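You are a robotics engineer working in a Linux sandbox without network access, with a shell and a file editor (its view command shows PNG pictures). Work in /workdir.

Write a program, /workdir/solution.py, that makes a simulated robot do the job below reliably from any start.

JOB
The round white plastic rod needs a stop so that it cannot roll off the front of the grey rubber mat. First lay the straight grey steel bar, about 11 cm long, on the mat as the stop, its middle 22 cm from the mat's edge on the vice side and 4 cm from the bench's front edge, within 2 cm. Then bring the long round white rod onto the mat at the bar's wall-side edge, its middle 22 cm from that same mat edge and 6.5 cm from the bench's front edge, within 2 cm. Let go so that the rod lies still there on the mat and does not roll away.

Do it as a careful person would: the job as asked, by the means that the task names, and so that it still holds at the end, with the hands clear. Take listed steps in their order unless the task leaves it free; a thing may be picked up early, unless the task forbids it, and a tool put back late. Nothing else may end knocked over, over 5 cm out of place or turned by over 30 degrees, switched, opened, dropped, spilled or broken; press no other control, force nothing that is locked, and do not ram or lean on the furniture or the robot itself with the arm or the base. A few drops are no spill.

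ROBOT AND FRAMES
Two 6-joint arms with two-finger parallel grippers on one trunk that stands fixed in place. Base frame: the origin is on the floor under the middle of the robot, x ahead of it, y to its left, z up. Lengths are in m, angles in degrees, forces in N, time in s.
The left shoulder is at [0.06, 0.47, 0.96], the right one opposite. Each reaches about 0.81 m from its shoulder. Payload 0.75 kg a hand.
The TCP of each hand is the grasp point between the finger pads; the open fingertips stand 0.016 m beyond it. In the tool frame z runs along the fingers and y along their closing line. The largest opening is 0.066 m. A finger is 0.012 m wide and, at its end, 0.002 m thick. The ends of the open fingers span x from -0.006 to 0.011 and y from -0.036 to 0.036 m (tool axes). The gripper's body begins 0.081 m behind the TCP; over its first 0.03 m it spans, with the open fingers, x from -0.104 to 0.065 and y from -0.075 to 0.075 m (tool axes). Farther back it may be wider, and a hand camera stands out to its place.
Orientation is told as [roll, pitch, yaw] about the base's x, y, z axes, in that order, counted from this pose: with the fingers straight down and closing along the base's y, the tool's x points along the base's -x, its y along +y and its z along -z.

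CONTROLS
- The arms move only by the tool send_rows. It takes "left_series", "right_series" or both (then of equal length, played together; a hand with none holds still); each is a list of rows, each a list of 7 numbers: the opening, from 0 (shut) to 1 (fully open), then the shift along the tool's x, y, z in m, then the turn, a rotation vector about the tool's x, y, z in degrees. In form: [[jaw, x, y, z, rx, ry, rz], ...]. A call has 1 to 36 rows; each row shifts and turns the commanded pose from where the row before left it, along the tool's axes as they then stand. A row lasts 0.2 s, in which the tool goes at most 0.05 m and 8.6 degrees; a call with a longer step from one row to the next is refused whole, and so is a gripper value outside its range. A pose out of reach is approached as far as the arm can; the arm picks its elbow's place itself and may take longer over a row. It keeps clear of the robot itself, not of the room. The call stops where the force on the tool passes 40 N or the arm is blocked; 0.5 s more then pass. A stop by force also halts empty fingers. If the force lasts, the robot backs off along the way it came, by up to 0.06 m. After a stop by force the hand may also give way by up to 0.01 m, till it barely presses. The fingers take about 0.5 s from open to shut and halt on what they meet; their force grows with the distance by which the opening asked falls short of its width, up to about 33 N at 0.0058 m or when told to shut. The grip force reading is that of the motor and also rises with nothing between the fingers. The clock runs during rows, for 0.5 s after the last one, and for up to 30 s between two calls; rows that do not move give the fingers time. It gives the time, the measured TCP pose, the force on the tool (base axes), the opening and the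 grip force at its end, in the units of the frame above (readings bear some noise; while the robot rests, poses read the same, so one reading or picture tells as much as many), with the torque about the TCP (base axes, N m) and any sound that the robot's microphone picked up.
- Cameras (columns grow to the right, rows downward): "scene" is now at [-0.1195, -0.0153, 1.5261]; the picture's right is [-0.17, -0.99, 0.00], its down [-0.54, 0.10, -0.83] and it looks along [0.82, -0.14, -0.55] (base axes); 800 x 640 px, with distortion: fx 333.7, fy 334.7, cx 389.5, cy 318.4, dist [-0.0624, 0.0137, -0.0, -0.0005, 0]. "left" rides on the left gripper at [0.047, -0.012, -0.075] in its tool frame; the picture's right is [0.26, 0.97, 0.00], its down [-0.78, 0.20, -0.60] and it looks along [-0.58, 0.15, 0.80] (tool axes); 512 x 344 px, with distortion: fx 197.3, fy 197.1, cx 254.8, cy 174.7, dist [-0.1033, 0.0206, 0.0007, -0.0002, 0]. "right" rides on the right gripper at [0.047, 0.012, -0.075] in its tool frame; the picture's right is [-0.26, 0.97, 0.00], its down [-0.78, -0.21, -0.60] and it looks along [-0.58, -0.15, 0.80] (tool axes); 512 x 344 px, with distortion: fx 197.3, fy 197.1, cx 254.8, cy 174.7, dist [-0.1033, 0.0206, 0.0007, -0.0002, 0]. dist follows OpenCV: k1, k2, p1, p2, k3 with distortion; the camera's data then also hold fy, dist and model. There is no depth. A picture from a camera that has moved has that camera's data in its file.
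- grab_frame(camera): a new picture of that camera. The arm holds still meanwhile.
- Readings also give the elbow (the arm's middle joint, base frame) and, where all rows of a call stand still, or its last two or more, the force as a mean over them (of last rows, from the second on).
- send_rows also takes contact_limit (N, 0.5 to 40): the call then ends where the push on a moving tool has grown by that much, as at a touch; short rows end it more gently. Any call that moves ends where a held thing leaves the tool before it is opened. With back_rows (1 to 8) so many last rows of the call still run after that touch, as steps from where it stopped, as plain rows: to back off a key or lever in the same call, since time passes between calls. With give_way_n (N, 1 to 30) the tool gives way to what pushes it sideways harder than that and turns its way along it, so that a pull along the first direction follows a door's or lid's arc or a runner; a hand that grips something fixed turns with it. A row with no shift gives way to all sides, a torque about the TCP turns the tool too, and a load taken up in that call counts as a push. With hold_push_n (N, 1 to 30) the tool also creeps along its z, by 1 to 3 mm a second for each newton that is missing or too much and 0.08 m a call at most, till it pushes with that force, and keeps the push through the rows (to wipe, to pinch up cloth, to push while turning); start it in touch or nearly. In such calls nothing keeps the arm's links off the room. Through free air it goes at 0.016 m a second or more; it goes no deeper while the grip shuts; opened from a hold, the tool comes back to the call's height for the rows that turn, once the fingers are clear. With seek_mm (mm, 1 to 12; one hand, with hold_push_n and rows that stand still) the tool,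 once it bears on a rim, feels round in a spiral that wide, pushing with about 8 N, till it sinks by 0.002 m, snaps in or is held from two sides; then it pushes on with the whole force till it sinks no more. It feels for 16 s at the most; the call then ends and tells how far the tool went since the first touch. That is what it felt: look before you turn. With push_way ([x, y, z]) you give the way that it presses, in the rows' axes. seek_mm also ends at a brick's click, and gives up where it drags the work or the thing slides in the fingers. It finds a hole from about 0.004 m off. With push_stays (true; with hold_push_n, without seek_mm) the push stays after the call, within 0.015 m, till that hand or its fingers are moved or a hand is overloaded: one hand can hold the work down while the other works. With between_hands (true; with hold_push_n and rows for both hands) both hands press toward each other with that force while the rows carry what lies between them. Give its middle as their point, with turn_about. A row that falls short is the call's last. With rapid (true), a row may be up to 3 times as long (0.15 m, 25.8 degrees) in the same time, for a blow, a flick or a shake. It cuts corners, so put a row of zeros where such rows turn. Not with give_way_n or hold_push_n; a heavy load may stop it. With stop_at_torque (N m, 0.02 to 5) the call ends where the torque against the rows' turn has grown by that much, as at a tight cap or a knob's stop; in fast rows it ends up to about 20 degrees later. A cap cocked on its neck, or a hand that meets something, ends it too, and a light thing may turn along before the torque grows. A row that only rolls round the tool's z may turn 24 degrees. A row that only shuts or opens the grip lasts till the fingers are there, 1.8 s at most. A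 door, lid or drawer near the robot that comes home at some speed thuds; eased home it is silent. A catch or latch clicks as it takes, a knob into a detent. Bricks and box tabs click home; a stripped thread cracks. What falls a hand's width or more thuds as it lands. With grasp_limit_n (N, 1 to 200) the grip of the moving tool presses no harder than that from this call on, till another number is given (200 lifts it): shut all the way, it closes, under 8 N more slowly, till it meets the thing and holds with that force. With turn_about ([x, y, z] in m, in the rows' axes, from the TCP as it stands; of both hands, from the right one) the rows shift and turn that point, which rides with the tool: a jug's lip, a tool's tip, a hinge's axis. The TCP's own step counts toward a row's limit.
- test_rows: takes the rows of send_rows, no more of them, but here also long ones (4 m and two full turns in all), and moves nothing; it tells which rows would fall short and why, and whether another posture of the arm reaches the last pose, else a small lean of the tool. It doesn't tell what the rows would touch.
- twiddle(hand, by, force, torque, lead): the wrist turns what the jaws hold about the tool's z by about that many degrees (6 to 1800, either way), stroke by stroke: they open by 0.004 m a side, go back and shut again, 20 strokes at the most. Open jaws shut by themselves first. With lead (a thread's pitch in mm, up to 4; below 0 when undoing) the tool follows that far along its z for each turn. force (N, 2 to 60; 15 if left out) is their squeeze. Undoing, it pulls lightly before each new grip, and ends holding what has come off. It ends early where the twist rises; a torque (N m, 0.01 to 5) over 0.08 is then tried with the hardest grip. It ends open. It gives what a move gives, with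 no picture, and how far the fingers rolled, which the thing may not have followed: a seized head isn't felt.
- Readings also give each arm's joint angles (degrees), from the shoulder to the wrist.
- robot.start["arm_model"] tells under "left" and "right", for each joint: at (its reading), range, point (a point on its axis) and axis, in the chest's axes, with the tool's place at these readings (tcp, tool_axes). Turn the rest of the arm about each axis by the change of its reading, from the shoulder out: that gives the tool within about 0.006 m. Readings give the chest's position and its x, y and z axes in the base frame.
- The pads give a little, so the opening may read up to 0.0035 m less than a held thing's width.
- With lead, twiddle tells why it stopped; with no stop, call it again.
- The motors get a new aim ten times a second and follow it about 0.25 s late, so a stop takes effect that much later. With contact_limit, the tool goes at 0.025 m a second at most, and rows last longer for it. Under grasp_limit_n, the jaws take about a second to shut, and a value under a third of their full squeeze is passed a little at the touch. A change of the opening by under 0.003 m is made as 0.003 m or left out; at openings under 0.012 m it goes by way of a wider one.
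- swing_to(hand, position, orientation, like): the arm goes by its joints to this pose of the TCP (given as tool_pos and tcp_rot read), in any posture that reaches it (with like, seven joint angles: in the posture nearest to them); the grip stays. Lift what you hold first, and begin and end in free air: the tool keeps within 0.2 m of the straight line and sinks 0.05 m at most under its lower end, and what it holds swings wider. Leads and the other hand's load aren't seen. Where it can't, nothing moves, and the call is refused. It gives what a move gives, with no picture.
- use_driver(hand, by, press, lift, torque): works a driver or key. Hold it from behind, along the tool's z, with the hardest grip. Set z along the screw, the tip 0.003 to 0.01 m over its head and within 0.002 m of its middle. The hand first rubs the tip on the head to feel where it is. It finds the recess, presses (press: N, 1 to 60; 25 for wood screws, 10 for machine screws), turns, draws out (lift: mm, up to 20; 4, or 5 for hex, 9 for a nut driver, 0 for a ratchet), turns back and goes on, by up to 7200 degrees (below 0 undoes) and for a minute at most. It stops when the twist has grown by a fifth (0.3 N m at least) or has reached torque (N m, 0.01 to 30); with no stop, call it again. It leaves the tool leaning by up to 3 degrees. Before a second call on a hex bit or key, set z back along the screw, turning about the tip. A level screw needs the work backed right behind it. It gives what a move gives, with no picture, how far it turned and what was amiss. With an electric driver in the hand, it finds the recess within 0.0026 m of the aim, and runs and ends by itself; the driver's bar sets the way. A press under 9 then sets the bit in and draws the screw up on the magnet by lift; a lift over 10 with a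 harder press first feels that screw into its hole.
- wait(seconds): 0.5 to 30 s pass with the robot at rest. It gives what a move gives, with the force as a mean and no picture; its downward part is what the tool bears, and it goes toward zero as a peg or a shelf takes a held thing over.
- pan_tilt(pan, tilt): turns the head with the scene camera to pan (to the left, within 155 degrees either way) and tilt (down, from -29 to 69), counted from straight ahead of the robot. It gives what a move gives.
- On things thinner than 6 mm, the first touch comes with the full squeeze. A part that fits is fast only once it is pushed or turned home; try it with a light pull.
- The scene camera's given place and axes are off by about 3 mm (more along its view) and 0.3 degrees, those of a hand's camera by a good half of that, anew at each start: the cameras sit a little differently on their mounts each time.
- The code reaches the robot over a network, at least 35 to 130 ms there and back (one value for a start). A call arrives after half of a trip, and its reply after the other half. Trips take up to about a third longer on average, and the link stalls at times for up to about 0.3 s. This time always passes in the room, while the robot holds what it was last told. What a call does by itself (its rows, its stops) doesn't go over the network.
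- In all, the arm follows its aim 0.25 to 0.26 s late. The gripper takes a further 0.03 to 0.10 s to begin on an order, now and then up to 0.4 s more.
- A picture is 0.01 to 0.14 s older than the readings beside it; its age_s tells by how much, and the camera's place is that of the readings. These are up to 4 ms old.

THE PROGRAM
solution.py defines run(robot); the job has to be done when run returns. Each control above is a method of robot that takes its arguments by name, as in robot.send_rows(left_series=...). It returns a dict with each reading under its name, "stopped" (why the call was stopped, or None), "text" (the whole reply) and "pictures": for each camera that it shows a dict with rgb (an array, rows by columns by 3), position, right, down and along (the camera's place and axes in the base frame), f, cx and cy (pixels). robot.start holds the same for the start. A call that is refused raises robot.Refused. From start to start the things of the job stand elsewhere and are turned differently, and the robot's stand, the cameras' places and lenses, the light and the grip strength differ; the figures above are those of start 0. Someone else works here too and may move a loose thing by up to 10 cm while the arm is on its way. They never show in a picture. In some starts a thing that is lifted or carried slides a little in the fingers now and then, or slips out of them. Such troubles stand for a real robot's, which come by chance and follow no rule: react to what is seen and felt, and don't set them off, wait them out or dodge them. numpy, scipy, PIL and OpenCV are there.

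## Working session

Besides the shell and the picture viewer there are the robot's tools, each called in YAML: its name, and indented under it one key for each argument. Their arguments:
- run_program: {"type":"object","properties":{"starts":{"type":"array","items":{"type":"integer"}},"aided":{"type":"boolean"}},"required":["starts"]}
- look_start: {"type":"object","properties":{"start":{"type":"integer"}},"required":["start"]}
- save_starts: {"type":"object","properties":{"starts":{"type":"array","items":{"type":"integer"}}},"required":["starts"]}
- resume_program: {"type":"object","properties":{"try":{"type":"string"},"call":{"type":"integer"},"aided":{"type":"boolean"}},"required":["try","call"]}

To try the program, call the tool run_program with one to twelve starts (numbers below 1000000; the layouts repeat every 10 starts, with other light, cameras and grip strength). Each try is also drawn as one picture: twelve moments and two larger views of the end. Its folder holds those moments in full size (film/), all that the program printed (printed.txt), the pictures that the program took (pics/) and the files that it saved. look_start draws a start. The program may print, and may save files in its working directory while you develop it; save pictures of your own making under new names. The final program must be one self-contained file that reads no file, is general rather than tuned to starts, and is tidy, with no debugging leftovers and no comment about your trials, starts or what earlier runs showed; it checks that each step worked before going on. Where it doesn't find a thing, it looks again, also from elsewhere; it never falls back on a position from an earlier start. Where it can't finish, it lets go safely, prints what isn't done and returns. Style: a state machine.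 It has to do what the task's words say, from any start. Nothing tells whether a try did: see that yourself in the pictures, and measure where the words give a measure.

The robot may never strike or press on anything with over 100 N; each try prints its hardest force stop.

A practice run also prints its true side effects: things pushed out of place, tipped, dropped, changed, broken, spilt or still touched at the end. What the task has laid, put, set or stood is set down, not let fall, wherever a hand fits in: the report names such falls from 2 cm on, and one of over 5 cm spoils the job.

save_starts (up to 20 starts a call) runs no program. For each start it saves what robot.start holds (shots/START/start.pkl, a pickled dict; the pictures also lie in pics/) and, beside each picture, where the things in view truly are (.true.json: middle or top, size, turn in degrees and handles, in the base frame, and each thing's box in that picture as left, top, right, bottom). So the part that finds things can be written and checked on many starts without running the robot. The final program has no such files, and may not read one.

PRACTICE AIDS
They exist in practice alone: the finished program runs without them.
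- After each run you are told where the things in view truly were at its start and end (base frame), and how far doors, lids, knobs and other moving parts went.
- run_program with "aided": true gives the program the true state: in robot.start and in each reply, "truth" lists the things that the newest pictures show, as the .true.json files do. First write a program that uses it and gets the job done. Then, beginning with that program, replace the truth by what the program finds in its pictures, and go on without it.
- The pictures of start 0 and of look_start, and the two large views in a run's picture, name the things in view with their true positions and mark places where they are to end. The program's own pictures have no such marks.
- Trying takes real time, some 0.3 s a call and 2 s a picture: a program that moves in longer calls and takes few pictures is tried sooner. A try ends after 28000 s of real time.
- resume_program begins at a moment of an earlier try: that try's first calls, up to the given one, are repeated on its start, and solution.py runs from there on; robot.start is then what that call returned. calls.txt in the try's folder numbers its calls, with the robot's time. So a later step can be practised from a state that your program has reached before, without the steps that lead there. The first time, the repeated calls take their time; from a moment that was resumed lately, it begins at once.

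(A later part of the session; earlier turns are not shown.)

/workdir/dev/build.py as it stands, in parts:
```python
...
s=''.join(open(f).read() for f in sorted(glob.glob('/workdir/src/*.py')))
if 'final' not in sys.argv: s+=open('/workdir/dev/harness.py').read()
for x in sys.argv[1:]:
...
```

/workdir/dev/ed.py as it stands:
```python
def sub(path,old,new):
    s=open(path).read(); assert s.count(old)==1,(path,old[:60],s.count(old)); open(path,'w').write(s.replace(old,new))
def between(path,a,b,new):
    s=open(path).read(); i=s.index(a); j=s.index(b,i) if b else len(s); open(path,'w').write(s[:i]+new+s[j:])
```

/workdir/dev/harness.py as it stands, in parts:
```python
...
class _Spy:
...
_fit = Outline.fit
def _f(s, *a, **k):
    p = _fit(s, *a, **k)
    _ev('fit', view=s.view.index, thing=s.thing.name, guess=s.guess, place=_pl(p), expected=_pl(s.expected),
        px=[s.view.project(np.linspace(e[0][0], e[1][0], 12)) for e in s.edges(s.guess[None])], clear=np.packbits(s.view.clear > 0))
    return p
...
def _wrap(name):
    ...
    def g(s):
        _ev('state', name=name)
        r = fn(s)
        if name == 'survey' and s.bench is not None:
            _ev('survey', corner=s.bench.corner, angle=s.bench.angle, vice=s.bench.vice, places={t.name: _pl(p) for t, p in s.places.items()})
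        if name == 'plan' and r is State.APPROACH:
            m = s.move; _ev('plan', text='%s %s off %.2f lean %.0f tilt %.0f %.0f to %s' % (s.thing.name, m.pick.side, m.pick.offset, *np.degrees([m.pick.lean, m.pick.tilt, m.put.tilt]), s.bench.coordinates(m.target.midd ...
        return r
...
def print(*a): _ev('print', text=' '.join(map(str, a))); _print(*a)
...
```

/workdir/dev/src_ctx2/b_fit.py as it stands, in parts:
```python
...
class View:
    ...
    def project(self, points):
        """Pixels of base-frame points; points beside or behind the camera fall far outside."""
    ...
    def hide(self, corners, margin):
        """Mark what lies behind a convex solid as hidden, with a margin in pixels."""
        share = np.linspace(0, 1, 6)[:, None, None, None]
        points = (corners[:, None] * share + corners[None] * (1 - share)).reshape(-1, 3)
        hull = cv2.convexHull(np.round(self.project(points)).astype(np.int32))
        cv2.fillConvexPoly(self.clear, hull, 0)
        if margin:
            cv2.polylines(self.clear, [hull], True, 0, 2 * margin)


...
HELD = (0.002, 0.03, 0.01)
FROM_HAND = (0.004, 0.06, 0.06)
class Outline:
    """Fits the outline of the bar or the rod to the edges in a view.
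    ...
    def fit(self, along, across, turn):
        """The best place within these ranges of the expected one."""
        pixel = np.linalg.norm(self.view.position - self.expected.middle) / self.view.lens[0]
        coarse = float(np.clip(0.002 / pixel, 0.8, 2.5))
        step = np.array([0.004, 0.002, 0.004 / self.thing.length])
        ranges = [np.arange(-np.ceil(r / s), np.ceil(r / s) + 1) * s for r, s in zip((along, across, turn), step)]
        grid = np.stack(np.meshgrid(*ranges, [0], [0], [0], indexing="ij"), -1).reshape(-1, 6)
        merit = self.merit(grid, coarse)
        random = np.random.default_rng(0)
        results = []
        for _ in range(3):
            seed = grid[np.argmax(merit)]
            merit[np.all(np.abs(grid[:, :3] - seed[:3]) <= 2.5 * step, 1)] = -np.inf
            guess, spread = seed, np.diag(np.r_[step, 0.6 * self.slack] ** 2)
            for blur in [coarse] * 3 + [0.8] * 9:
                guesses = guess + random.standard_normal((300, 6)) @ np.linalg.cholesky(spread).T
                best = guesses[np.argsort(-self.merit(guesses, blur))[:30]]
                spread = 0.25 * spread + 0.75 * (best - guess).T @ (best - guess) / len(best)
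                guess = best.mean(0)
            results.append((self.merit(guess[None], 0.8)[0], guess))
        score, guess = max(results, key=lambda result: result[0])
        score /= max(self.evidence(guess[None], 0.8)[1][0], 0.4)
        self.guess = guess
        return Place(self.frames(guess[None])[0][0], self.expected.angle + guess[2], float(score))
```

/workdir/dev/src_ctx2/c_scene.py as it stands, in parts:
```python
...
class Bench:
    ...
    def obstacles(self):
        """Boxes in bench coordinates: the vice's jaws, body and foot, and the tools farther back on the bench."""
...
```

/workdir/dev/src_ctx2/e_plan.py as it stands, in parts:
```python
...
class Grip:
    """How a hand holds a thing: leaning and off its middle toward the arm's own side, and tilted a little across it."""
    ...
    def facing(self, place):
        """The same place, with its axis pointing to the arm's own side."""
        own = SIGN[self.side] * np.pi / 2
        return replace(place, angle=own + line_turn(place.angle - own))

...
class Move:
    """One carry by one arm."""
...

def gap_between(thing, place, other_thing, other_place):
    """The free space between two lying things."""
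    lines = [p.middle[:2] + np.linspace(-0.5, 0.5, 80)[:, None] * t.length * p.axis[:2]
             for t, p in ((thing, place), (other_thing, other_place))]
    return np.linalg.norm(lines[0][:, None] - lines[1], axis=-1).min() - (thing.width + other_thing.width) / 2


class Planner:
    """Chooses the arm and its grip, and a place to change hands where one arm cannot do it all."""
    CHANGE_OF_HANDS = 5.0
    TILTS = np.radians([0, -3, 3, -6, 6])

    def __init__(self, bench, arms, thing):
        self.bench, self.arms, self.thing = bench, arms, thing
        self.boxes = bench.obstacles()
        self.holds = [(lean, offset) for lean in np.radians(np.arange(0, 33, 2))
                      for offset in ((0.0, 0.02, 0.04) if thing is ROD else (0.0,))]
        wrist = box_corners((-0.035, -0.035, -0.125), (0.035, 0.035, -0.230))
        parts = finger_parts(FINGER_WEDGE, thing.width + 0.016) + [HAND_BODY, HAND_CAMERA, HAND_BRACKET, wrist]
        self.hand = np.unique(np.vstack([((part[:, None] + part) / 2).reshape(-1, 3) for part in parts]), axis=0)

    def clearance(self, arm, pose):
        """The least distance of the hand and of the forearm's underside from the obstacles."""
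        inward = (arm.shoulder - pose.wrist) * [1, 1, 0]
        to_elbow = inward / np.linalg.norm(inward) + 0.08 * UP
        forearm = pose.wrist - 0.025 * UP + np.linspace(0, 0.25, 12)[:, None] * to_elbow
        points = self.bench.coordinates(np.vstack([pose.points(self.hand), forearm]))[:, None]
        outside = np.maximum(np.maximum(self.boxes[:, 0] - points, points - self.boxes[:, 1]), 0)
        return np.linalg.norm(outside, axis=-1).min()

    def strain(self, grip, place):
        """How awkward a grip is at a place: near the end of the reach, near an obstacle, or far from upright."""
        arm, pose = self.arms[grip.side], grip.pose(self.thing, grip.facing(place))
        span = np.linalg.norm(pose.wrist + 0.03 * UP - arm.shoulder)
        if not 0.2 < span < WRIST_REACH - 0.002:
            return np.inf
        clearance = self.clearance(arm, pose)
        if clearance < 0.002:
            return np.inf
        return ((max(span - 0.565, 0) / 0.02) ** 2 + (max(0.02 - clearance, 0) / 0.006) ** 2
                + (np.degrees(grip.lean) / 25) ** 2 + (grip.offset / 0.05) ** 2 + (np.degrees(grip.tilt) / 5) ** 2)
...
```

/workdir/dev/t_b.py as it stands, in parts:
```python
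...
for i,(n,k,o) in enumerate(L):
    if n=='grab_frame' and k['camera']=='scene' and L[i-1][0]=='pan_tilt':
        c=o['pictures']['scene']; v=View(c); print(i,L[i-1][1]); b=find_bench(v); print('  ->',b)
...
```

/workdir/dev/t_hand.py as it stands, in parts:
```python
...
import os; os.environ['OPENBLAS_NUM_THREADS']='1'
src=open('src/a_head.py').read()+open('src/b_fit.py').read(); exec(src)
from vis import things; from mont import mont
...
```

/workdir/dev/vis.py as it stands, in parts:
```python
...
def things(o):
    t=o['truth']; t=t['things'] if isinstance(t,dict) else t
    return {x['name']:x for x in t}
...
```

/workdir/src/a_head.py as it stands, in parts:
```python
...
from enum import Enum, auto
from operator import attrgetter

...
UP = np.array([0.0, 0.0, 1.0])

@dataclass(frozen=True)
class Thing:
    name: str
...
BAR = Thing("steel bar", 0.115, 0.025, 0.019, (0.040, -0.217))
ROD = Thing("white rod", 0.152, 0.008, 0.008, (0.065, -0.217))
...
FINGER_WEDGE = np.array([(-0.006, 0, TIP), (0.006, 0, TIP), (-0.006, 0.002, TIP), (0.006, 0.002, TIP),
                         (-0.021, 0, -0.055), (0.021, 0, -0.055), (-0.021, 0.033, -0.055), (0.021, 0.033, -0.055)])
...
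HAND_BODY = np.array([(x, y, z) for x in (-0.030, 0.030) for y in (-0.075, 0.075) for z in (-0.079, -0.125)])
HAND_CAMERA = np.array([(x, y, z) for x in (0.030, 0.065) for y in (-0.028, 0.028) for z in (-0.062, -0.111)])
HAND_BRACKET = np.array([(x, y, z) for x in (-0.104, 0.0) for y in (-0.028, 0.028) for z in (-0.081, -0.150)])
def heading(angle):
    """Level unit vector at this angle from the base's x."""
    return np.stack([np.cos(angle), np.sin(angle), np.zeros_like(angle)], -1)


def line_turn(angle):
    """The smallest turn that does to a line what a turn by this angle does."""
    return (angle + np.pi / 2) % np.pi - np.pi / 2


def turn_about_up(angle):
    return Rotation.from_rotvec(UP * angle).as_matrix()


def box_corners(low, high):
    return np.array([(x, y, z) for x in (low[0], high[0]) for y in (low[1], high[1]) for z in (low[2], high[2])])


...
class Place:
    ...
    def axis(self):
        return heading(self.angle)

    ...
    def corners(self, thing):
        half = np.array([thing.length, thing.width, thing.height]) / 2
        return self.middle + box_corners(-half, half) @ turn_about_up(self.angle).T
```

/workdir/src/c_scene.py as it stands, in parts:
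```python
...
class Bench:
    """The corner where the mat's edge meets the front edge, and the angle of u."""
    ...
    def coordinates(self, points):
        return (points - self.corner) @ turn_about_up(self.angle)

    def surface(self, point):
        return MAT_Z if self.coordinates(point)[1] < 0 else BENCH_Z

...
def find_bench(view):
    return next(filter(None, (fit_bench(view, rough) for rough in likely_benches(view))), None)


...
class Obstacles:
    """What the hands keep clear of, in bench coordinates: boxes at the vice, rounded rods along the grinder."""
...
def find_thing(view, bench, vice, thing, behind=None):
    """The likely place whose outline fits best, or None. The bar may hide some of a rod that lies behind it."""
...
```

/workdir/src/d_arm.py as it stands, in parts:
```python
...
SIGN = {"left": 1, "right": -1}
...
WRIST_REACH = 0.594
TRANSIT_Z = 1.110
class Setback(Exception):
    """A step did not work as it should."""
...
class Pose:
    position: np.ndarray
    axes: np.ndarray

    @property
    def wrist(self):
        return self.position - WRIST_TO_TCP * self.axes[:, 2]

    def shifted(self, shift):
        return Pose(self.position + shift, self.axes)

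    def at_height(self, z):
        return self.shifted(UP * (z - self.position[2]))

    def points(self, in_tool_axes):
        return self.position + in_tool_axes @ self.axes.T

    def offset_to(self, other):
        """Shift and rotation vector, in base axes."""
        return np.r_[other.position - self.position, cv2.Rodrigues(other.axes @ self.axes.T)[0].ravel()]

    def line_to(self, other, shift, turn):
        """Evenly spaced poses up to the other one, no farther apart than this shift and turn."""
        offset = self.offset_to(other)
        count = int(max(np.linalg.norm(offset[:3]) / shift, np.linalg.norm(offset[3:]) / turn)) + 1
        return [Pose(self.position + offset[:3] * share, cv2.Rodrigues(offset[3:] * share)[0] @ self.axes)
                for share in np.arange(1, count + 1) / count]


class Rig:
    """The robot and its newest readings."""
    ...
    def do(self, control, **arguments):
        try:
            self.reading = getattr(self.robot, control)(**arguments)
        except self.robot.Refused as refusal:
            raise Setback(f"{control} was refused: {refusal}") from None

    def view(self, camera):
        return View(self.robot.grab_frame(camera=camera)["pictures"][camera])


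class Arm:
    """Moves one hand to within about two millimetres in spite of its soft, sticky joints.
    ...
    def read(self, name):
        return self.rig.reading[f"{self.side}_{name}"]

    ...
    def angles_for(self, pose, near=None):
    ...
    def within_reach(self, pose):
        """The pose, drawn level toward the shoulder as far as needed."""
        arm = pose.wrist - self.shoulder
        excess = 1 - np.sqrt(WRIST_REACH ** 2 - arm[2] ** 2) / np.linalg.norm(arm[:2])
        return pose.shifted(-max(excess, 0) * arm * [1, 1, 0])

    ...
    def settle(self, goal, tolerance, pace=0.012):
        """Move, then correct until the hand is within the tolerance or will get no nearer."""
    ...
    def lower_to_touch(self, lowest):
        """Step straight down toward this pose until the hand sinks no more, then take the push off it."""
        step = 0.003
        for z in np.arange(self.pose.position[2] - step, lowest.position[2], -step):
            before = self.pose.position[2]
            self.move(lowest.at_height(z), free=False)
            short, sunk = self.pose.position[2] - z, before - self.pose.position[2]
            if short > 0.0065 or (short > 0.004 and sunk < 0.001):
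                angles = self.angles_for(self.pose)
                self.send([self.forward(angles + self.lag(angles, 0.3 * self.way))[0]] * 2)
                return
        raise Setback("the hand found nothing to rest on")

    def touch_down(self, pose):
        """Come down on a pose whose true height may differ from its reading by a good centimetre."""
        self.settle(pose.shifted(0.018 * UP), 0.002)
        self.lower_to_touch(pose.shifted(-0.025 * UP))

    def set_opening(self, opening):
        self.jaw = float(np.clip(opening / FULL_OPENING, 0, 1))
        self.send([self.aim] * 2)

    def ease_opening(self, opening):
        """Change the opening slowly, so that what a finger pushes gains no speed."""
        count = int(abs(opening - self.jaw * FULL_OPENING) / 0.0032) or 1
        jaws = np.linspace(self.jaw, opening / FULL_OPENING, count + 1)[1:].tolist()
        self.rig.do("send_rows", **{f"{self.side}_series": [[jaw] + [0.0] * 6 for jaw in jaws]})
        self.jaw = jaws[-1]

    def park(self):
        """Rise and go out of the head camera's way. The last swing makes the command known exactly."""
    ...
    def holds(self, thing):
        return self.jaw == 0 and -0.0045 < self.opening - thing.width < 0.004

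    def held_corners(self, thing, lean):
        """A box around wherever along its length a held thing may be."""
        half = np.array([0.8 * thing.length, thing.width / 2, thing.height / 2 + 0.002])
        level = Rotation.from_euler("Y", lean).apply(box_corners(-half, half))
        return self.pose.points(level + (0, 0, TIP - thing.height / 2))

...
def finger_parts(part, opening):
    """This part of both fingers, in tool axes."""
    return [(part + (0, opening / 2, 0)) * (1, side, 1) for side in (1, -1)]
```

```bash
cd /workdir && python - <<'E'
import sys; sys.path.insert(0,'dev')
from ed import *
p='src/d_arm.py'
sub(p,'''        step = 0.003
        for z in''','''        step = 0.003
        self.way = np.sign(self.angles_for(self.pose.shifted(-step * UP)) - self.angles_for(self.pose))
        for z in''')
sub(p,'''        """Change the opening slowly''','''        """Change the opening slowly''')

p='src/e_plan.py'
between(p,'def gap_between',None,'''def gap_between(thing, place, other_thing, other_place):
    """The free space between two lying things."""
    if other_place is None:
        return np.inf
    lines = [p.middle[:2] + np.linspace(-0.5, 0.5, 80)[:, None] * t.length * p.axis[:2]
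             for t, p in ((thing, place), (other_thing, other_place))]
    return np.linalg.norm(lines[0][:, None] - lines[1], axis=-1).min() - (thing.width + other_thing.width) / 2


class Planner:
    """Chooses the arm and its grip, and a place to change hands where one arm cannot do it all."""
    CHANGE_OF_HANDS = 5.0
    FINGER_ROOM = 0.005
    LEANS = np.radians(np.arange(-6, 33, 2))
    TILTS = np.radians([0, -3, 3, -6, 6, -10, 10, -14, 14])

    def __init__(self, obstacles, arms, thing):
        self.obstacles, self.bench, self.arms, self.thing = obstacles, obstacles.bench, arms, thing
        offsets = (0.0, 0.02, 0.04) if thing is ROD else (0.0,)
        self.holds = [(lean, offset) for lean in self.LEANS for offset in offsets]
        wrist = box_corners((-0.035, -0.035, -0.125), (0.035, 0.035, -0.230))
        fingers = finger_parts(FINGER_WEDGE, thing.width + 2 * self.FINGER_ROOM)
        parts = fingers + [HAND_BODY, HAND_CAMERA, HAND_BRACKET, wrist]
        self.hand = np.unique(np.vstack([between_corners(part) for part in parts]).round(4), axis=0)

    def clearance(self, arm, pose):
        """The least distance of the hand and of the forearm's underside from the obstacles."""
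        inward = (arm.shoulder - pose.wrist) * [1, 1, 0]
        to_elbow = inward / np.linalg.norm(inward) + 0.08 * UP
        forearm = pose.wrist - 0.025 * UP + np.linspace(0, 0.25, 12)[:, None] * to_elbow
        return self.obstacles.clearance(np.vstack([pose.points(self.hand), forearm]))

    def strain(self, grip, place, bound=np.inf):
        """How awkward a grip is: far from upright, near the end of the reach or near an obstacle."""
        strain = (np.degrees(grip.lean) / 25) ** 2 + (grip.offset / 0.05) ** 2 + (np.degrees(grip.tilt) / 5) ** 2
        if strain >= bound:
            return np.inf
        arm, pose = self.arms[grip.side], grip.pose(self.thing, grip.facing(place))
        span = np.linalg.norm(pose.wrist + 0.03 * UP - arm.shoulder)
        if not 0.2 < span < WRIST_REACH - 0.002:
            return np.inf
        clearance = self.clearance(arm, pose)
        if clearance < -0.003:
            return np.inf
        return strain + (max(span - 0.565, 0) / 0.02) ** 2 + (max(0.02 - clearance, 0) / 0.006) ** 2

    def easiest(self, grips, place):
        """The least strain among these grips, and the grip that has it or None."""
        least, easiest = np.inf, None
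        for grip in grips:
            strain = self.strain(grip, place, least)
            if strain < least:
                least, easiest = strain, grip
        return least, easiest

    def choices(self, place, tilts=TILTS):
        """For each arm and each hold, the easiest tilt at this place."""
        return {side: [self.easiest([Grip(side, *hold, tilt) for tilt in tilts], place) for hold in self.holds]
                for side in SIGN}

    @staticmethod
    def carry(source, picks, target, puts):
        """The best carry by one arm. The thing stays level only if the hold is the same at both ends."""
        return min((Move(pick[0] + put[0], pick[1], put[1], source, target) for pick, put in zip(picks, puts)),
                   key=attrgetter("cost"))

    def first_move(self, source, goal, neighbour):
        """The first carry of the easiest way from the source to the goal, or None."""
        at_source, at_goal = self.choices(source), self.choices(goal, self.TILTS[:5])
        best = min((self.carry(source, at_source[side], goal, at_goal[side]) for side in SIGN), key=attrgetter("cost"))
        for midway in self.midway_places(source, neighbour) if best.cost > self.CHANGE_OF_HANDS else ():
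            at_midway = self.choices(midway, self.TILTS[:5])
            for giver, taker in product(SIGN, SIGN):
                first = self.carry(source, at_source[giver], midway, at_midway[giver])
                second = self.carry(midway, at_midway[taker], goal, at_goal[taker])
                cost = first.cost + self.CHANGE_OF_HANDS + second.cost
                if cost < best.cost:
                    best = replace(first, cost=cost)
        if not np.isfinite(best.cost):
            return None
        return replace(best, source=best.pick.facing(best.source), target=best.put.facing(best.target))

    def midway_places(self, source, neighbour):
        """Places wholly on the mat or wholly on the wood, with room for the fingers."""
        nearest = self.thing.length / 2 + 0.012
        for u, v in product(0.044 + np.arange(4) * 0.016, np.r_[nearest, -nearest - np.arange(4) * 0.025]):
            place = self.bench.place(self.thing, u, v)
            moved = np.linalg.norm(place.middle - source.middle)
            if moved > 0.02 and gap_between(self.thing, place, *neighbour) > 0.016:
                yield place
''')
sub('src/a_head.py','from operator','from itertools import product\nfrom operator')
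sub('src/a_head.py','''@dataclass(frozen=True)
class Place''','''def between_corners(corners, steps=4):
    """Evenly spaced points on the lines between all corners of a convex solid."""
    share = np.linspace(0, 1, steps + 1)[:, None, None, None]
    return (corners[:, None] * share + corners[None] * (1 - share)).reshape(-1, 3)


@dataclass(frozen=True)
class Place''')
sub('src/b_fit.py','''        share = np.linspace(0, 1, 6)[:, None, None, None]
        points = (corners[:, None] * share + corners[None] * (1 - share)).reshape(-1, 3)
        hull = cv2.convexHull(np.round(self.project(points)).astype(np.int32))
''','''        hull = cv2.convexHull(np.round(self.project(between_corners(corners))).astype(np.int32))
''')
sub('src/e_plan.py','''        parts = fingers + [HAND_BODY, HAND_CAMERA, HAND_BRACKET, wrist]
        self.hand = np.unique(np.vstack([between_corners(part) for part in parts]).round(4), axis=0)
''','''        parts = [between_corners(part, 5) for part in fingers]
        parts += [between_corners(part, 2) for part in (HAND_BODY, HAND_CAMERA, HAND_BRACKET, wrist)]
        self.hand = np.unique(np.vstack(parts).round(4), axis=0)
''')
E
cat > dev/t_plan.py <<'E'
import sys,time,pickle; sys.path.insert(0,'dev')
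import os; os.environ['OPENBLAS_NUM_THREADS']='1'
exec(''.join(open(f'src/{n}.py').read() for n in('a_head','b_fit','c_scene','d_arm','e_plan')))
from vis import things; from kin import COR
runs={s:f'runs/003_start{s}' for s in(1,2,3,5,7)}; runs.update({s:f'runs/004_start{s}' for s in(0,4,6,8,9)})
class R: pass
def setup(s):
    L=pickle.load(open(runs[s]+'/log.pkl','rb')); T=things(L[0][2]); T.update(things(L[6][2]))
    r=R(); r.start=L[0][2]; rig=Rig(r); arms={h:Arm(rig,h) for h in SIGN}
    b=Bench(np.array([COR[s][0],COR[s][1]-.0055,0]),0.)
    ob=Obstacles.__new__(Obstacles); ob.bench=b; ob.vice=.225; ob.boxes=ob.AT_VICE+(0,.225,0); ob.grinder=(np.array([.152,-.086]),-np.array([np.sin(.2),np.cos(.2)]))
    P={BAR:Place(np.array(T['tarnished steel bar']['centre']),np.pi/2),ROD:Place(np.array(T['long white rod']['centre']),np.pi/2)}
    return arms,b,ob,P
if __name__=='__main__':
  for s in range(10):
    arms,b,ob,P=setup(s)
    for th,ot in((BAR,ROD),(ROD,BAR)):
        out='%d %s'%(s,th.name[-3:]); t0=time.time(); pl=Planner(ob,arms,th); g=b.place(th,*th.goal)
        for k in range(3):
            m=pl.first_move(P[th],g,(ot,P[ot]))
            if m is None: out+=' NONE'; break
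            a=arms[m.pick.side]; p1,p2=m.pick.pose(th,m.source),m.put.pose(th,m.target)
            out+=' | %s off %.2f c%.1f lean %.0f tilt %.0f %.0f to %s span %.3f %.3f clr %.3f %.3f'%(m.pick.side[0],m.pick.offset,m.cost,*np.degrees([m.pick.lean,m.pick.tilt,m.put.tilt]),b.coordinates(m.target.middle)[:2].round(3),*[np.linalg.norm(p.wrist+.03*UP-a.shoulder) for p in(p1,p2)],pl.clearance(a,p1),pl.clearance(a,p2))
            P[th]=m.target
            if np.linalg.norm(m.target.middle-g.middle)<1e-3: break
        print(out,'%.1fs'%(time.time()-t0))
  print(len(pl.hand))
E
python dev/t_plan.py
```

```text
0 bar | r off 0.00 c6.0 lean 32 tilt 6 0 to [ 0.04  -0.217] span 0.588 0.376 clr 0.020 0.029 0.8s
0 rod | r off 0.02 c3.3 lean 24 tilt 0 3 to [ 0.065 -0.217] span 0.580 0.395 clr 0.065 0.017 0.3s
1 bar | l off 0.00 c1.1 lean 14 tilt 0 0 to [ 0.04  -0.217] span 0.398 0.459 clr 0.016 0.028 0.1s
1 rod | l off 0.00 c0.0 lean 0 tilt 0 0 to [ 0.065 -0.217] span 0.315 0.512 clr 0.084 0.024 0.2s
2 bar | l off 0.00 c0.0 lean 0 tilt 0 0 to [ 0.04  -0.217] span 0.449 0.564 clr 0.021 0.038 0.1s
2 rod | l off 0.00 c0.1 lean 4 tilt 0 0 to [ 0.065 -0.217] span 0.369 0.568 clr 0.043 0.025 0.3s
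3 bar | l off 0.00 c0.0 lean 0 tilt 0 0 to [ 0.04  -0.217] span 0.387 0.498 clr 0.023 0.038 0.1s
3 rod | l off 0.00 c0.0 lean 0 tilt 0 0 to [ 0.065 -0.217] span 0.315 0.512 clr 0.083 0.024 0.2s
4 bar | l off 0.00 c8.3 lean 22 tilt 0 0 to [ 0.044 -0.12 ] span 0.514 0.575 clr 0.037 0.034 | r off 0.00 c1.5 lean 20 tilt 0 0 to [ 0.04  -0.217] span 0.574 0.509 clr 0.025 0.034 0.6s
4 rod | l off 0.02 c10.8 lean 18 tilt 0 -3 to [ 0.076 -0.113] span 0.432 0.581 clr 0.017 0.031 | r off 0.02 c3.2 lean 20 tilt 3 0 to [ 0.065 -0.217] span 0.578 0.516 clr 0.016 0.017 1.6s
5 bar | l off 0.00 c0.0 lean 0 tilt 0 0 to [ 0.04  -0.217] span 0.459 0.564 clr 0.036 0.038 0.1s
5 rod | l off 0.00 c0.1 lean 4 tilt 0 0 to [ 0.065 -0.217] span 0.354 0.568 clr 0.041 0.025 0.3s
6 bar | l off 0.00 c9.3 lean 30 tilt 0 -3 to [ 0.044 -0.07 ] span 0.544 0.582 clr 0.025 0.054 | r off 0.00 c0.3 lean 8 tilt 0 0 to [ 0.04  -0.217] span 0.571 0.481 clr 0.034 0.037 0.7s
6 rod | r off 0.04 c8.6 lean 28 tilt 6 3 to [ 0.065 -0.217] span 0.591 0.441 clr 0.054 0.013 1.4s
7 bar | l off 0.00 c0.0 lean 0 tilt 0 0 to [ 0.04  -0.217] span 0.335 0.471 clr 0.052 0.038 0.1s
7 rod | l off 0.00 c0.0 lean 0 tilt 0 0 to [ 0.065 -0.217] span 0.277 0.484 clr 0.052 0.024 0.3s
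8 bar | l off 0.00 c13.1 lean 26 tilt 6 -6 to [ 0.044 -0.07 ] span 0.490 0.587 clr 0.012 0.058 | r off 0.00 c0.3 lean 8 tilt 0 0 to [ 0.04  -0.217] span 0.571 0.481 clr 0.034 0.037 0.8s
8 rod | r off 0.04 c6.2 lean 26 tilt 3 3 to [ 0.065 -0.217] span 0.585 0.444 clr 0.068 0.014 1.5s
9 bar | l off 0.00 c13.5 lean 28 tilt -3 -3 to [0.092 0.07 ] span 0.579 0.591 clr 0.017 0.022 | r off 0.00 c2.8 lean 24 tilt 3 0 to [ 0.04  -0.217] span 0.580 0.420 clr 0.021 0.033 0.7s
9 rod | r off 0.02 c2.8 lean 20 tilt 3 0 to [ 0.065 -0.217] span 0.580 0.443 clr 0.055 0.017 0.3s
347
```

```bash
cd /workdir && cat > src/f_job.py <<'E'


# ---------------------------------------------------------------- the job

# Heights above the grasp, and the u at which things are carried past the bar's place.
SEARCH_LOOK = 0.130
FAR_LOOK = 0.090
NEAR_LOOK = 0.040
LIFT = 0.027
LANE = 0.077

# From the bar's middle to the rod's: with a finger between them, the most that the open hand spans, and at the end.
ROD_LAID = 0.0295
ROD_SPANNED = 0.0355
ROD_SNUG = 0.0235


class State(Enum):
    STOW = auto()
    SURVEY = auto()
    SEARCH = auto()
    PLAN = auto()
    APPROACH = auto()
    GRASP = auto()
    CARRY = auto()
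    LINE_UP = auto()
    SET_DOWN = auto()
    RELEASE = auto()
    SNUG = auto()
    WATCH = auto()
    RECOVER = auto()
    GIVE_UP = auto()
    DONE = auto()


class Job:
    """Each state is a method that returns the next state. A Setback leads to RECOVER and a fresh survey."""
    MOST_PLANS = 20
    MOST_SETBACKS = 12

    def __init__(self, robot):
        self.rig = Rig(robot)
        self.arms = {side: Arm(self.rig, side) for side in SIGN}
        self.head = np.array(robot.start["pictures"]["scene"]["position"])
        self.bench = self.obstacles = None
        self.places = {BAR: None, ROD: None}
        self.rod_from_bar = None
        self.laid = {BAR: 0, ROD: 0}
        self.plans = self.setbacks = 0
        self.thing = self.planner = self.move = self.arm = self.grip = self.grasp_pose = self.put_pose = None
        self.trouble = ""

    def run(self):
        state = State.STOW
        while state is not State.DONE:
            try:
                state = getattr(self, state.name.lower())()
            except Setback as setback:
                self.setbacks += 1
                self.trouble = str(setback)
                print(f"{state.name}: {setback}")
                state = State.RECOVER if self.setbacks < self.MOST_SETBACKS else State.GIVE_UP

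    # ---- looking

    def head_view(self, point, aside, lower):
        x, y, z = point - self.head
        self.rig.do("pan_tilt", pan=float(np.degrees(np.arctan2(y, x)) * 0.8 + aside),
                    tilt=float(np.clip(np.degrees(np.arctan2(-z, np.hypot(x, y))) + lower, 30, 66)))
        return self.rig.view("scene")

    @staticmethod
    def sight(view, thing, expected, along, across, turn):
        """Where a hand's camera sees a thing, in the terms of that arm's readings."""
        place = Outline(view, thing, expected, FROM_HAND).fit(along, across, turn)
        if place.score < 0.3:
            raise Setback(f"the hand's camera does not find the {thing.name} where it was")
        return replace(place, middle=np.r_[place.middle[:2], expected.middle[2]])

    def sight_pair(self, bar, reach):
        """The bar near this place, and the way from its middle to the rod that was laid behind it."""
        view = self.arm.view()
        bar = self.sight(view, BAR, bar, 2 * reach, reach, 0.1)
        view.hide(bar.corners(BAR), 0)
        expected = Place(bar.middle + ROD_LAID * self.wallward(bar) + UP * (ROD.height - BAR.height) / 2, bar.angle)
        return bar, self.sight(view, ROD, expected, 0.02, 0.016, 0.14).middle - bar.middle

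    def wallward(self, place):
        """The direction across a place that leads to the wall."""
        return place.across * np.sign(place.across @ heading(self.bench.angle))

    def goal(self, thing):
        return self.bench.place(thing, *thing.goal)

    def neighbour(self, thing):
        other = ROD if thing is BAR else BAR
        return other, self.places[other]

    def is_placed(self, thing):
        """The bar counts against the bench, the rod against the bar. Repeated corrections widen the tolerance."""
        place, bar = self.places[thing], self.places[BAR]
        if place is None or bar is None:
            return False
        leeway = 0.003 if self.laid[thing] > 1 else 0.0
        u, v = self.bench.coordinates(place.middle)[:2] - thing.goal
        if thing is BAR:
            askew, in_line = line_turn(place.angle - self.goal(BAR).angle), abs(u) < 0.008 + leeway
        else:
            behind = (place.middle - bar.middle) @ self.wallward(bar)
            askew, in_line = line_turn(place.angle - bar.angle), 0.012 < behind < ROD_SPANNED and u < 0.013 + leeway
        return in_line and abs(v) < 0.009 + leeway and abs(askew) < np.radians(8)

    @property
    def is_last_leg(self):
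        return np.allclose(self.move.target.middle, self.goal(self.thing).middle)

    # ---- moving

    def reach_over(self, pose, height):
        """From above, to where the hand's camera has the whole of a thing in view."""
        self.arm.parked = False
        self.arm.move(pose.at_height(TRANSIT_Z), pace=0.04)
        self.arm.move(self.lookout(pose, height))

    @staticmethod
    def lookout(pose, height):
        return pose.shifted(height * UP + 0.015 * pose.axes[:, 0] * [1, 1, 0])

    def check_hold(self):
        if not self.arm.holds(self.thing):
            raise Setback(f"the {self.thing.name} is not in the fingers")

    def let_go(self):
        """Open a little and rise straight, so that no finger drags the thing or its neighbour."""
        self.arm.set_opening(self.arm.opening + (0.007 if self.thing is ROD else 0.012))
        self.arm.rise(0.035)

    def make_free(self):
        """Set down what is still held, and get the fingers clear."""
        arm = self.arm
        if arm is None or arm.parked:
            return
        if self.thing and arm.holds(self.thing):
            arm.lower_to_touch(arm.pose.at_height(BENCH_Z - 0.01))
            self.let_go()
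        elif arm.pose.position[2] < MAT_Z + 0.06:
            arm.rise(0.03)

    def park_arms(self):
        for arm in self.arms.values():
            arm.park()

    def route(self):
        """The places that the carried thing passes: across into a free lane, along it, and on to the target."""
        source, target = self.move.source, self.move.target
        (u, v, _), (to_u, to_v, _) = self.bench.coordinates(np.array([source.middle, target.middle]))
        if self.thing is BAR:
            lane = np.clip(u, to_u, max(to_u, LANE))
            stops = [(lane, v), (lane, max(to_v, min(v, -0.07))), (to_u, to_v)]
        elif self.is_last_leg:
            stops = [(LANE, v), (LANE, to_v)]
        else:
            stops = [(max(to_u, LANE), v), (max(to_u, LANE), to_v), (to_u, to_v)]
        return [replace(self.bench.place(self.thing, *stop), angle=target.angle) for stop in stops]

    def carrying_height(self, route):
        """How far above the wood the thing passes over the mat's edge and its neighbour."""
        other, place = self.neighbour(self.thing)
        ends = [self.move.source] + route
        passed = [replace(b, middle=middle) for a, b in zip(ends, route) for middle in np.linspace(a.middle, b.middle, 20)]
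        if all(gap_between(self.thing, passing, other, place) > 0.008 for passing in passed):
            return LIFT
        return max(LIFT, place.middle[2] + other.height / 2 - BENCH_Z + 0.015)

    # ---- the states

    def stow(self):
        self.park_arms()
        return State.SURVEY

    def survey(self):
        """With the head's camera, from up to three directions."""
        self.places = {BAR: None, ROD: None}
        for aside, lower in ((0, 0), (20, 8), (-20, -8)):
            if self.bench is None:
                self.bench = find_bench(self.head_view(np.array([0.4, 0.0, BENCH_Z]), 2 * aside, lower))
            if self.bench is None:
                continue
            view = self.head_view(self.bench.corner, aside, lower)
            bench = find_bench(view)
            if bench is None:
                continue
            self.bench, self.obstacles = bench, Obstacles(view, bench)
            bar = find_thing(view, bench, self.obstacles.vice, BAR) or self.places[BAR]
            rod = find_thing(view, bench, self.obstacles.vice, ROD, behind=bar) or self.places[ROD]
            if bar and rod is None and self.rod_from_bar is not None:
                rod = Place(bar.middle + self.rod_from_bar, bar.angle)
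            self.places = {BAR: bar, ROD: rod}
            if bar and rod:
                return State.PLAN
        if self.obstacles is None:
            raise Setback("the bench's front edge and the mat are not found")
        return State.SEARCH

    def search(self):
        """What the head's camera misses may lie behind something, so a hand's camera looks from above."""
        for thing in (BAR, ROD):
            other, beside = self.neighbour(thing)
            spots = [self.bench.place(thing, 0.08, v) for v in (0.12, 0.0, -0.12, -0.24)]
            if beside:
                spots.insert(0, self.bench.place(thing, *self.bench.coordinates(beside.middle)[:2]))
            for spot in spots:
                self.places[thing] = self.places[thing] or self.look_around(thing, spot)
        self.park_arms()
        return State.PLAN

    def look_around(self, thing, spot):
        grips = [Grip(side, lean, 0.0, 0.0) for side in SIGN for lean in Planner.LEANS]
        grip = Planner(self.obstacles, self.arms, thing).easiest(grips, spot)[1]
        if grip is None:
            return None
        if self.arm is not self.arms[grip.side]:
            self.park_arms()
        self.arm, spot = self.arms[grip.side], grip.facing(spot)
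        self.reach_over(grip.pose(thing, spot), SEARCH_LOOK)
        view, error = self.arm.view(), np.zeros(3)
        other, beside = self.neighbour(thing)
        if beside and np.linalg.norm(beside.middle - spot.middle) < 0.08:
            seen = self.sight(view, other, beside, 0.04, 0.025, 0.1)
            view.hide(seen.corners(other), 1)
            error = seen.middle - beside.middle
        found = Outline(view, thing, spot, FROM_HAND).fit(0.07, 0.09, 0.6)
        u, v, _ = self.bench.coordinates(found.middle - error)
        found = replace(self.bench.place(thing, u, v), angle=found.angle, score=found.score)
        return found if found.score > 0.6 and u > 0 and self.obstacles.clearance(found.middle[None]) > 0.003 else None

    def plan(self):
        thing = self.thing = next((thing for thing in (BAR, ROD) if not self.is_placed(thing)), None)
        if thing is None:
            print("Done: the bar lies on the mat as the stop, and the rod lies still at its wall side.")
            return State.DONE
        self.plans += 1
        if self.plans > self.MOST_PLANS or self.places[thing] is None:
            self.trouble = f"the {thing.name} is not found" if self.places[thing] is None else "too many attempts"
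            return State.GIVE_UP
        self.rod_from_bar = None
        self.planner = Planner(self.obstacles, self.arms, thing)
        self.move = self.planner.first_move(self.places[thing], self.goal(thing), self.neighbour(thing))
        if self.move is None:
            raise Setback(f"no hand can safely take the {thing.name} where it lies")
        self.arm = self.arms[self.move.pick.side]
        return State.APPROACH

    def approach(self):
        """Look again and again on the way down, until the thing has kept its place between two near looks."""
        arm, thing, grip, source = self.arm, self.thing, self.move.pick, self.move.source
        self.reach_over(grip.pose(thing, source), FAR_LOOK)
        first = seen = self.sight(arm.view(), thing, source, 0.05, 0.03, 0.15)
        if np.linalg.norm(first.middle - source.middle) > 0.035:
            raise Setback(f"the {thing.name} is no longer where it was")
        finger = 0.010 if thing is ROD else 0.004
        room = min((gap_between(thing, source, *self.neighbour(thing)) - finger) / 2,
                   Planner.FINGER_ROOM + self.planner.clearance(arm, grip.pose(thing, source)))
        arm.set_opening(thing.width + 2 * np.clip(room, 0.0035, 0.008))
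        for look in range(5):
            arm.settle(grip.pose(thing, seen).shifted(NEAR_LOOK * UP), 0.003)
            before, seen = seen, self.sight(arm.view(), thing, seen, 0.03, 0.012, 0.08)
            along, across = (seen.middle - first.middle) @ np.array([seen.axis, seen.across]).T
            if abs(along) > 0.02 or abs(across) > 0.012:
                raise Setback(f"the {thing.name} is no longer where it was")
            if thing is ROD:
                seen = replace(seen, middle=seen.middle - along * seen.axis)
            if look and abs((seen.middle - before.middle) @ seen.across) < 0.002:
                self.grasp_pose = grip.pose(thing, seen)
                return State.GRASP
        raise Setback(f"the {thing.name} does not lie still")

    def grasp(self):
        self.arm.touch_down(self.grasp_pose)
        self.arm.set_opening(0.0)
        self.check_hold()
        return State.CARRY

    def carry(self):
        """Low over the bench, so that a slip does no harm."""
        arm, thing, move = self.arm, self.thing, self.move
        held, planned, across = arm.pose, move.pick.pose(thing, move.source), move.source.across
        misreading = held.position - planned.position - across * ((held.position - self.grasp_pose.position) @ across)
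        twist = turn_about_up(planned.offset_to(self.grasp_pose)[5])

        def holding_at(grip, place):
            pose = grip.pose(thing, place)
            return Pose(pose.position + misreading, twist @ pose.axes)

        self.put_pose = holding_at(move.put, move.target)
        route = self.route()
        z = max(held.position[2], planned.position[2]) + self.carrying_height(route)
        z -= self.bench.surface(move.source.middle) - BENCH_Z
        start = held.at_height(z)
        arm.settle(start, 0.004)
        self.check_hold()
        for grip, place in zip([move.pick, move.put, move.put], route):
            waypoint = arm.within_reach(holding_at(grip, place).at_height(z))
            if np.linalg.norm(start.offset_to(waypoint)) > 0.005:
                for pose in start.line_to(waypoint, 0.10, 0.5):
                    arm.move(pose, pace=0.012)
                    self.check_hold()
                start = waypoint
        return State.LINE_UP

    def line_up(self):
        """The head's camera sets the held thing's place along the edge, the hand's camera the rod's beside the bar."""
        arm, thing, move = self.arm, self.thing, self.move
        still_to_go = self.put_pose.position - arm.pose.position
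        expected = replace(move.target, middle=move.target.middle - still_to_go)
        seen = Outline(arm.view("scene"), thing, expected, HELD).fit(0.04, 0.015, 0.08)
        if seen.score > 0.35:
            self.put_pose = self.put_pose.shifted(expected.axis * ((expected.middle - seen.middle) @ expected.axis))
        if thing is BAR or not self.is_last_leg:
            return State.SET_DOWN

        misreading = self.put_pose.position - move.put.pose(ROD, move.target).position
        bar = replace(move.put.facing(self.places[BAR]), middle=self.places[BAR].middle + misreading)
        abreast = -move.put.offset * move.target.axis
        if move.put.offset:
            arm.move(arm.pose.shifted(abreast), pace=0.012)
        for _ in range(2):
            view = arm.view()
            view.hide(arm.held_corners(ROD, move.put.lean), 3)
            bar = self.sight(view, BAR, bar, 0.012, 0.014, 0.1)
            back, rod = self.wallward(bar), move.target.middle + misreading
            rod = rod + back * (ROD_LAID - (rod - bar.middle) @ back)
            self.put_pose = move.put.pose(ROD, Place(rod, bar.angle))
            arm.settle(self.put_pose.shifted(0.020 * UP + abreast), 0.002)
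            self.check_hold()
        return State.SET_DOWN

    def set_down(self):
        self.arm.touch_down(self.put_pose)
        self.check_hold()
        return State.RELEASE

    def release(self):
        self.let_go()
        self.laid[self.thing] += self.is_last_leg
        return State.SNUG if self.thing is ROD and self.is_last_leg else State.STOW

    def spanning(self, bar, centre):
        """The open hand over both things, its middle this far behind the bar's."""
        return self.grip.pose(BAR, replace(bar, middle=bar.middle + centre * self.wallward(bar)))

    def snug(self):
        """A finger needed room between the two, so the open hand now spans both and eases the rod up to the bar."""
        arm, bar = self.arm, self.move.put.facing(self.places[BAR])
        rear_finger_lower = np.radians(-3) * (bar.across @ self.wallward(bar))
        grips = [Grip(arm.side, lean, 0.0, rear_finger_lower) for lean in Planner.LEANS]
        self.grip = Planner(self.obstacles, self.arms, BAR).easiest(grips, bar)[1] or self.move.put
        arm.set_opening(FULL_OPENING)
        arm.move(self.lookout(self.spanning(bar, 0.008), FAR_LOOK))
        bar, _ = self.sight_pair(bar, 0.02)
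        for _ in range(3):
            arm.settle(self.spanning(bar, 0.008).shifted(NEAR_LOOK * UP), 0.003)
            bar, to_rod = self.sight_pair(bar, 0.01)
            behind = to_rod @ self.wallward(bar)
            if not ROD_SNUG + 0.003 < behind < ROD_SPANNED:
                break
            front, rear = -BAR.width / 2 - 0.001, ROD_SNUG + ROD.width / 2
            centre = max((front + rear) / 2, behind + ROD.width / 2 + 0.004 - FULL_OPENING / 2)
            arm.touch_down(self.spanning(bar, centre))
            arm.ease_opening(2 * (centre - front))
            arm.set_opening(FULL_OPENING - 0.008)
            arm.rise(0.035)
            arm.set_opening(FULL_OPENING)
        arm.move(self.lookout(self.spanning(bar, 0.008), FAR_LOOK))
        return State.WATCH

    def watch(self):
        """The rod has to keep its place. The bar may hide it from the head's camera, so that place is kept in mind."""
        bar, before = self.sight_pair(self.grip.facing(self.places[BAR]), 0.02)
        self.rig.do("wait", seconds=2.0)
        bar, after = self.sight_pair(bar, 0.005)
        if abs((after - before) @ bar.across) > 0.001:
            raise Setback("the white rod is not at rest")
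        self.rod_from_bar = after
        return State.STOW

    def recover(self):
        self.make_free()
        return State.STOW

    def give_up(self):
        try:
            self.make_free()
            self.park_arms()
        except Setback as setback:
            print(f"The hands could not be stowed: {setback}")
        undone = " and the ".join(thing.name for thing in (BAR, ROD) if not self.is_placed(thing))
        print(f"Not done: laying the {undone} ({self.trouble})." if undone else f"Not confirmed: {self.trouble}.")
        return State.DONE


def run(robot):
    Job(robot).run()
E
python - <<'E'
import sys; sys.path.insert(0,'dev')
from ed import *
sub('src/d_arm.py','    def set_opening','''    def rise(self, height):
        self.move(self.pose.shifted(height * UP), pace=0.007)

    def set_opening''')
sub('dev/harness.py','vice=s.bench.vice,','')
# the harness, not the program, keeps the fitted guess
sub('src/b_fit.py','        self.guess = guess\n','')
sub('dev/harness.py','''def _f(s, *a, **k):
''','''_frames = Outline.frames
def _fr(s, g): s.guess = g[0]; return _frames(s, g)
Outline.frames = _fr
def _f(s, *a, **k):
''')
E
python dev/build.py
```

```text
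1328 lines
```

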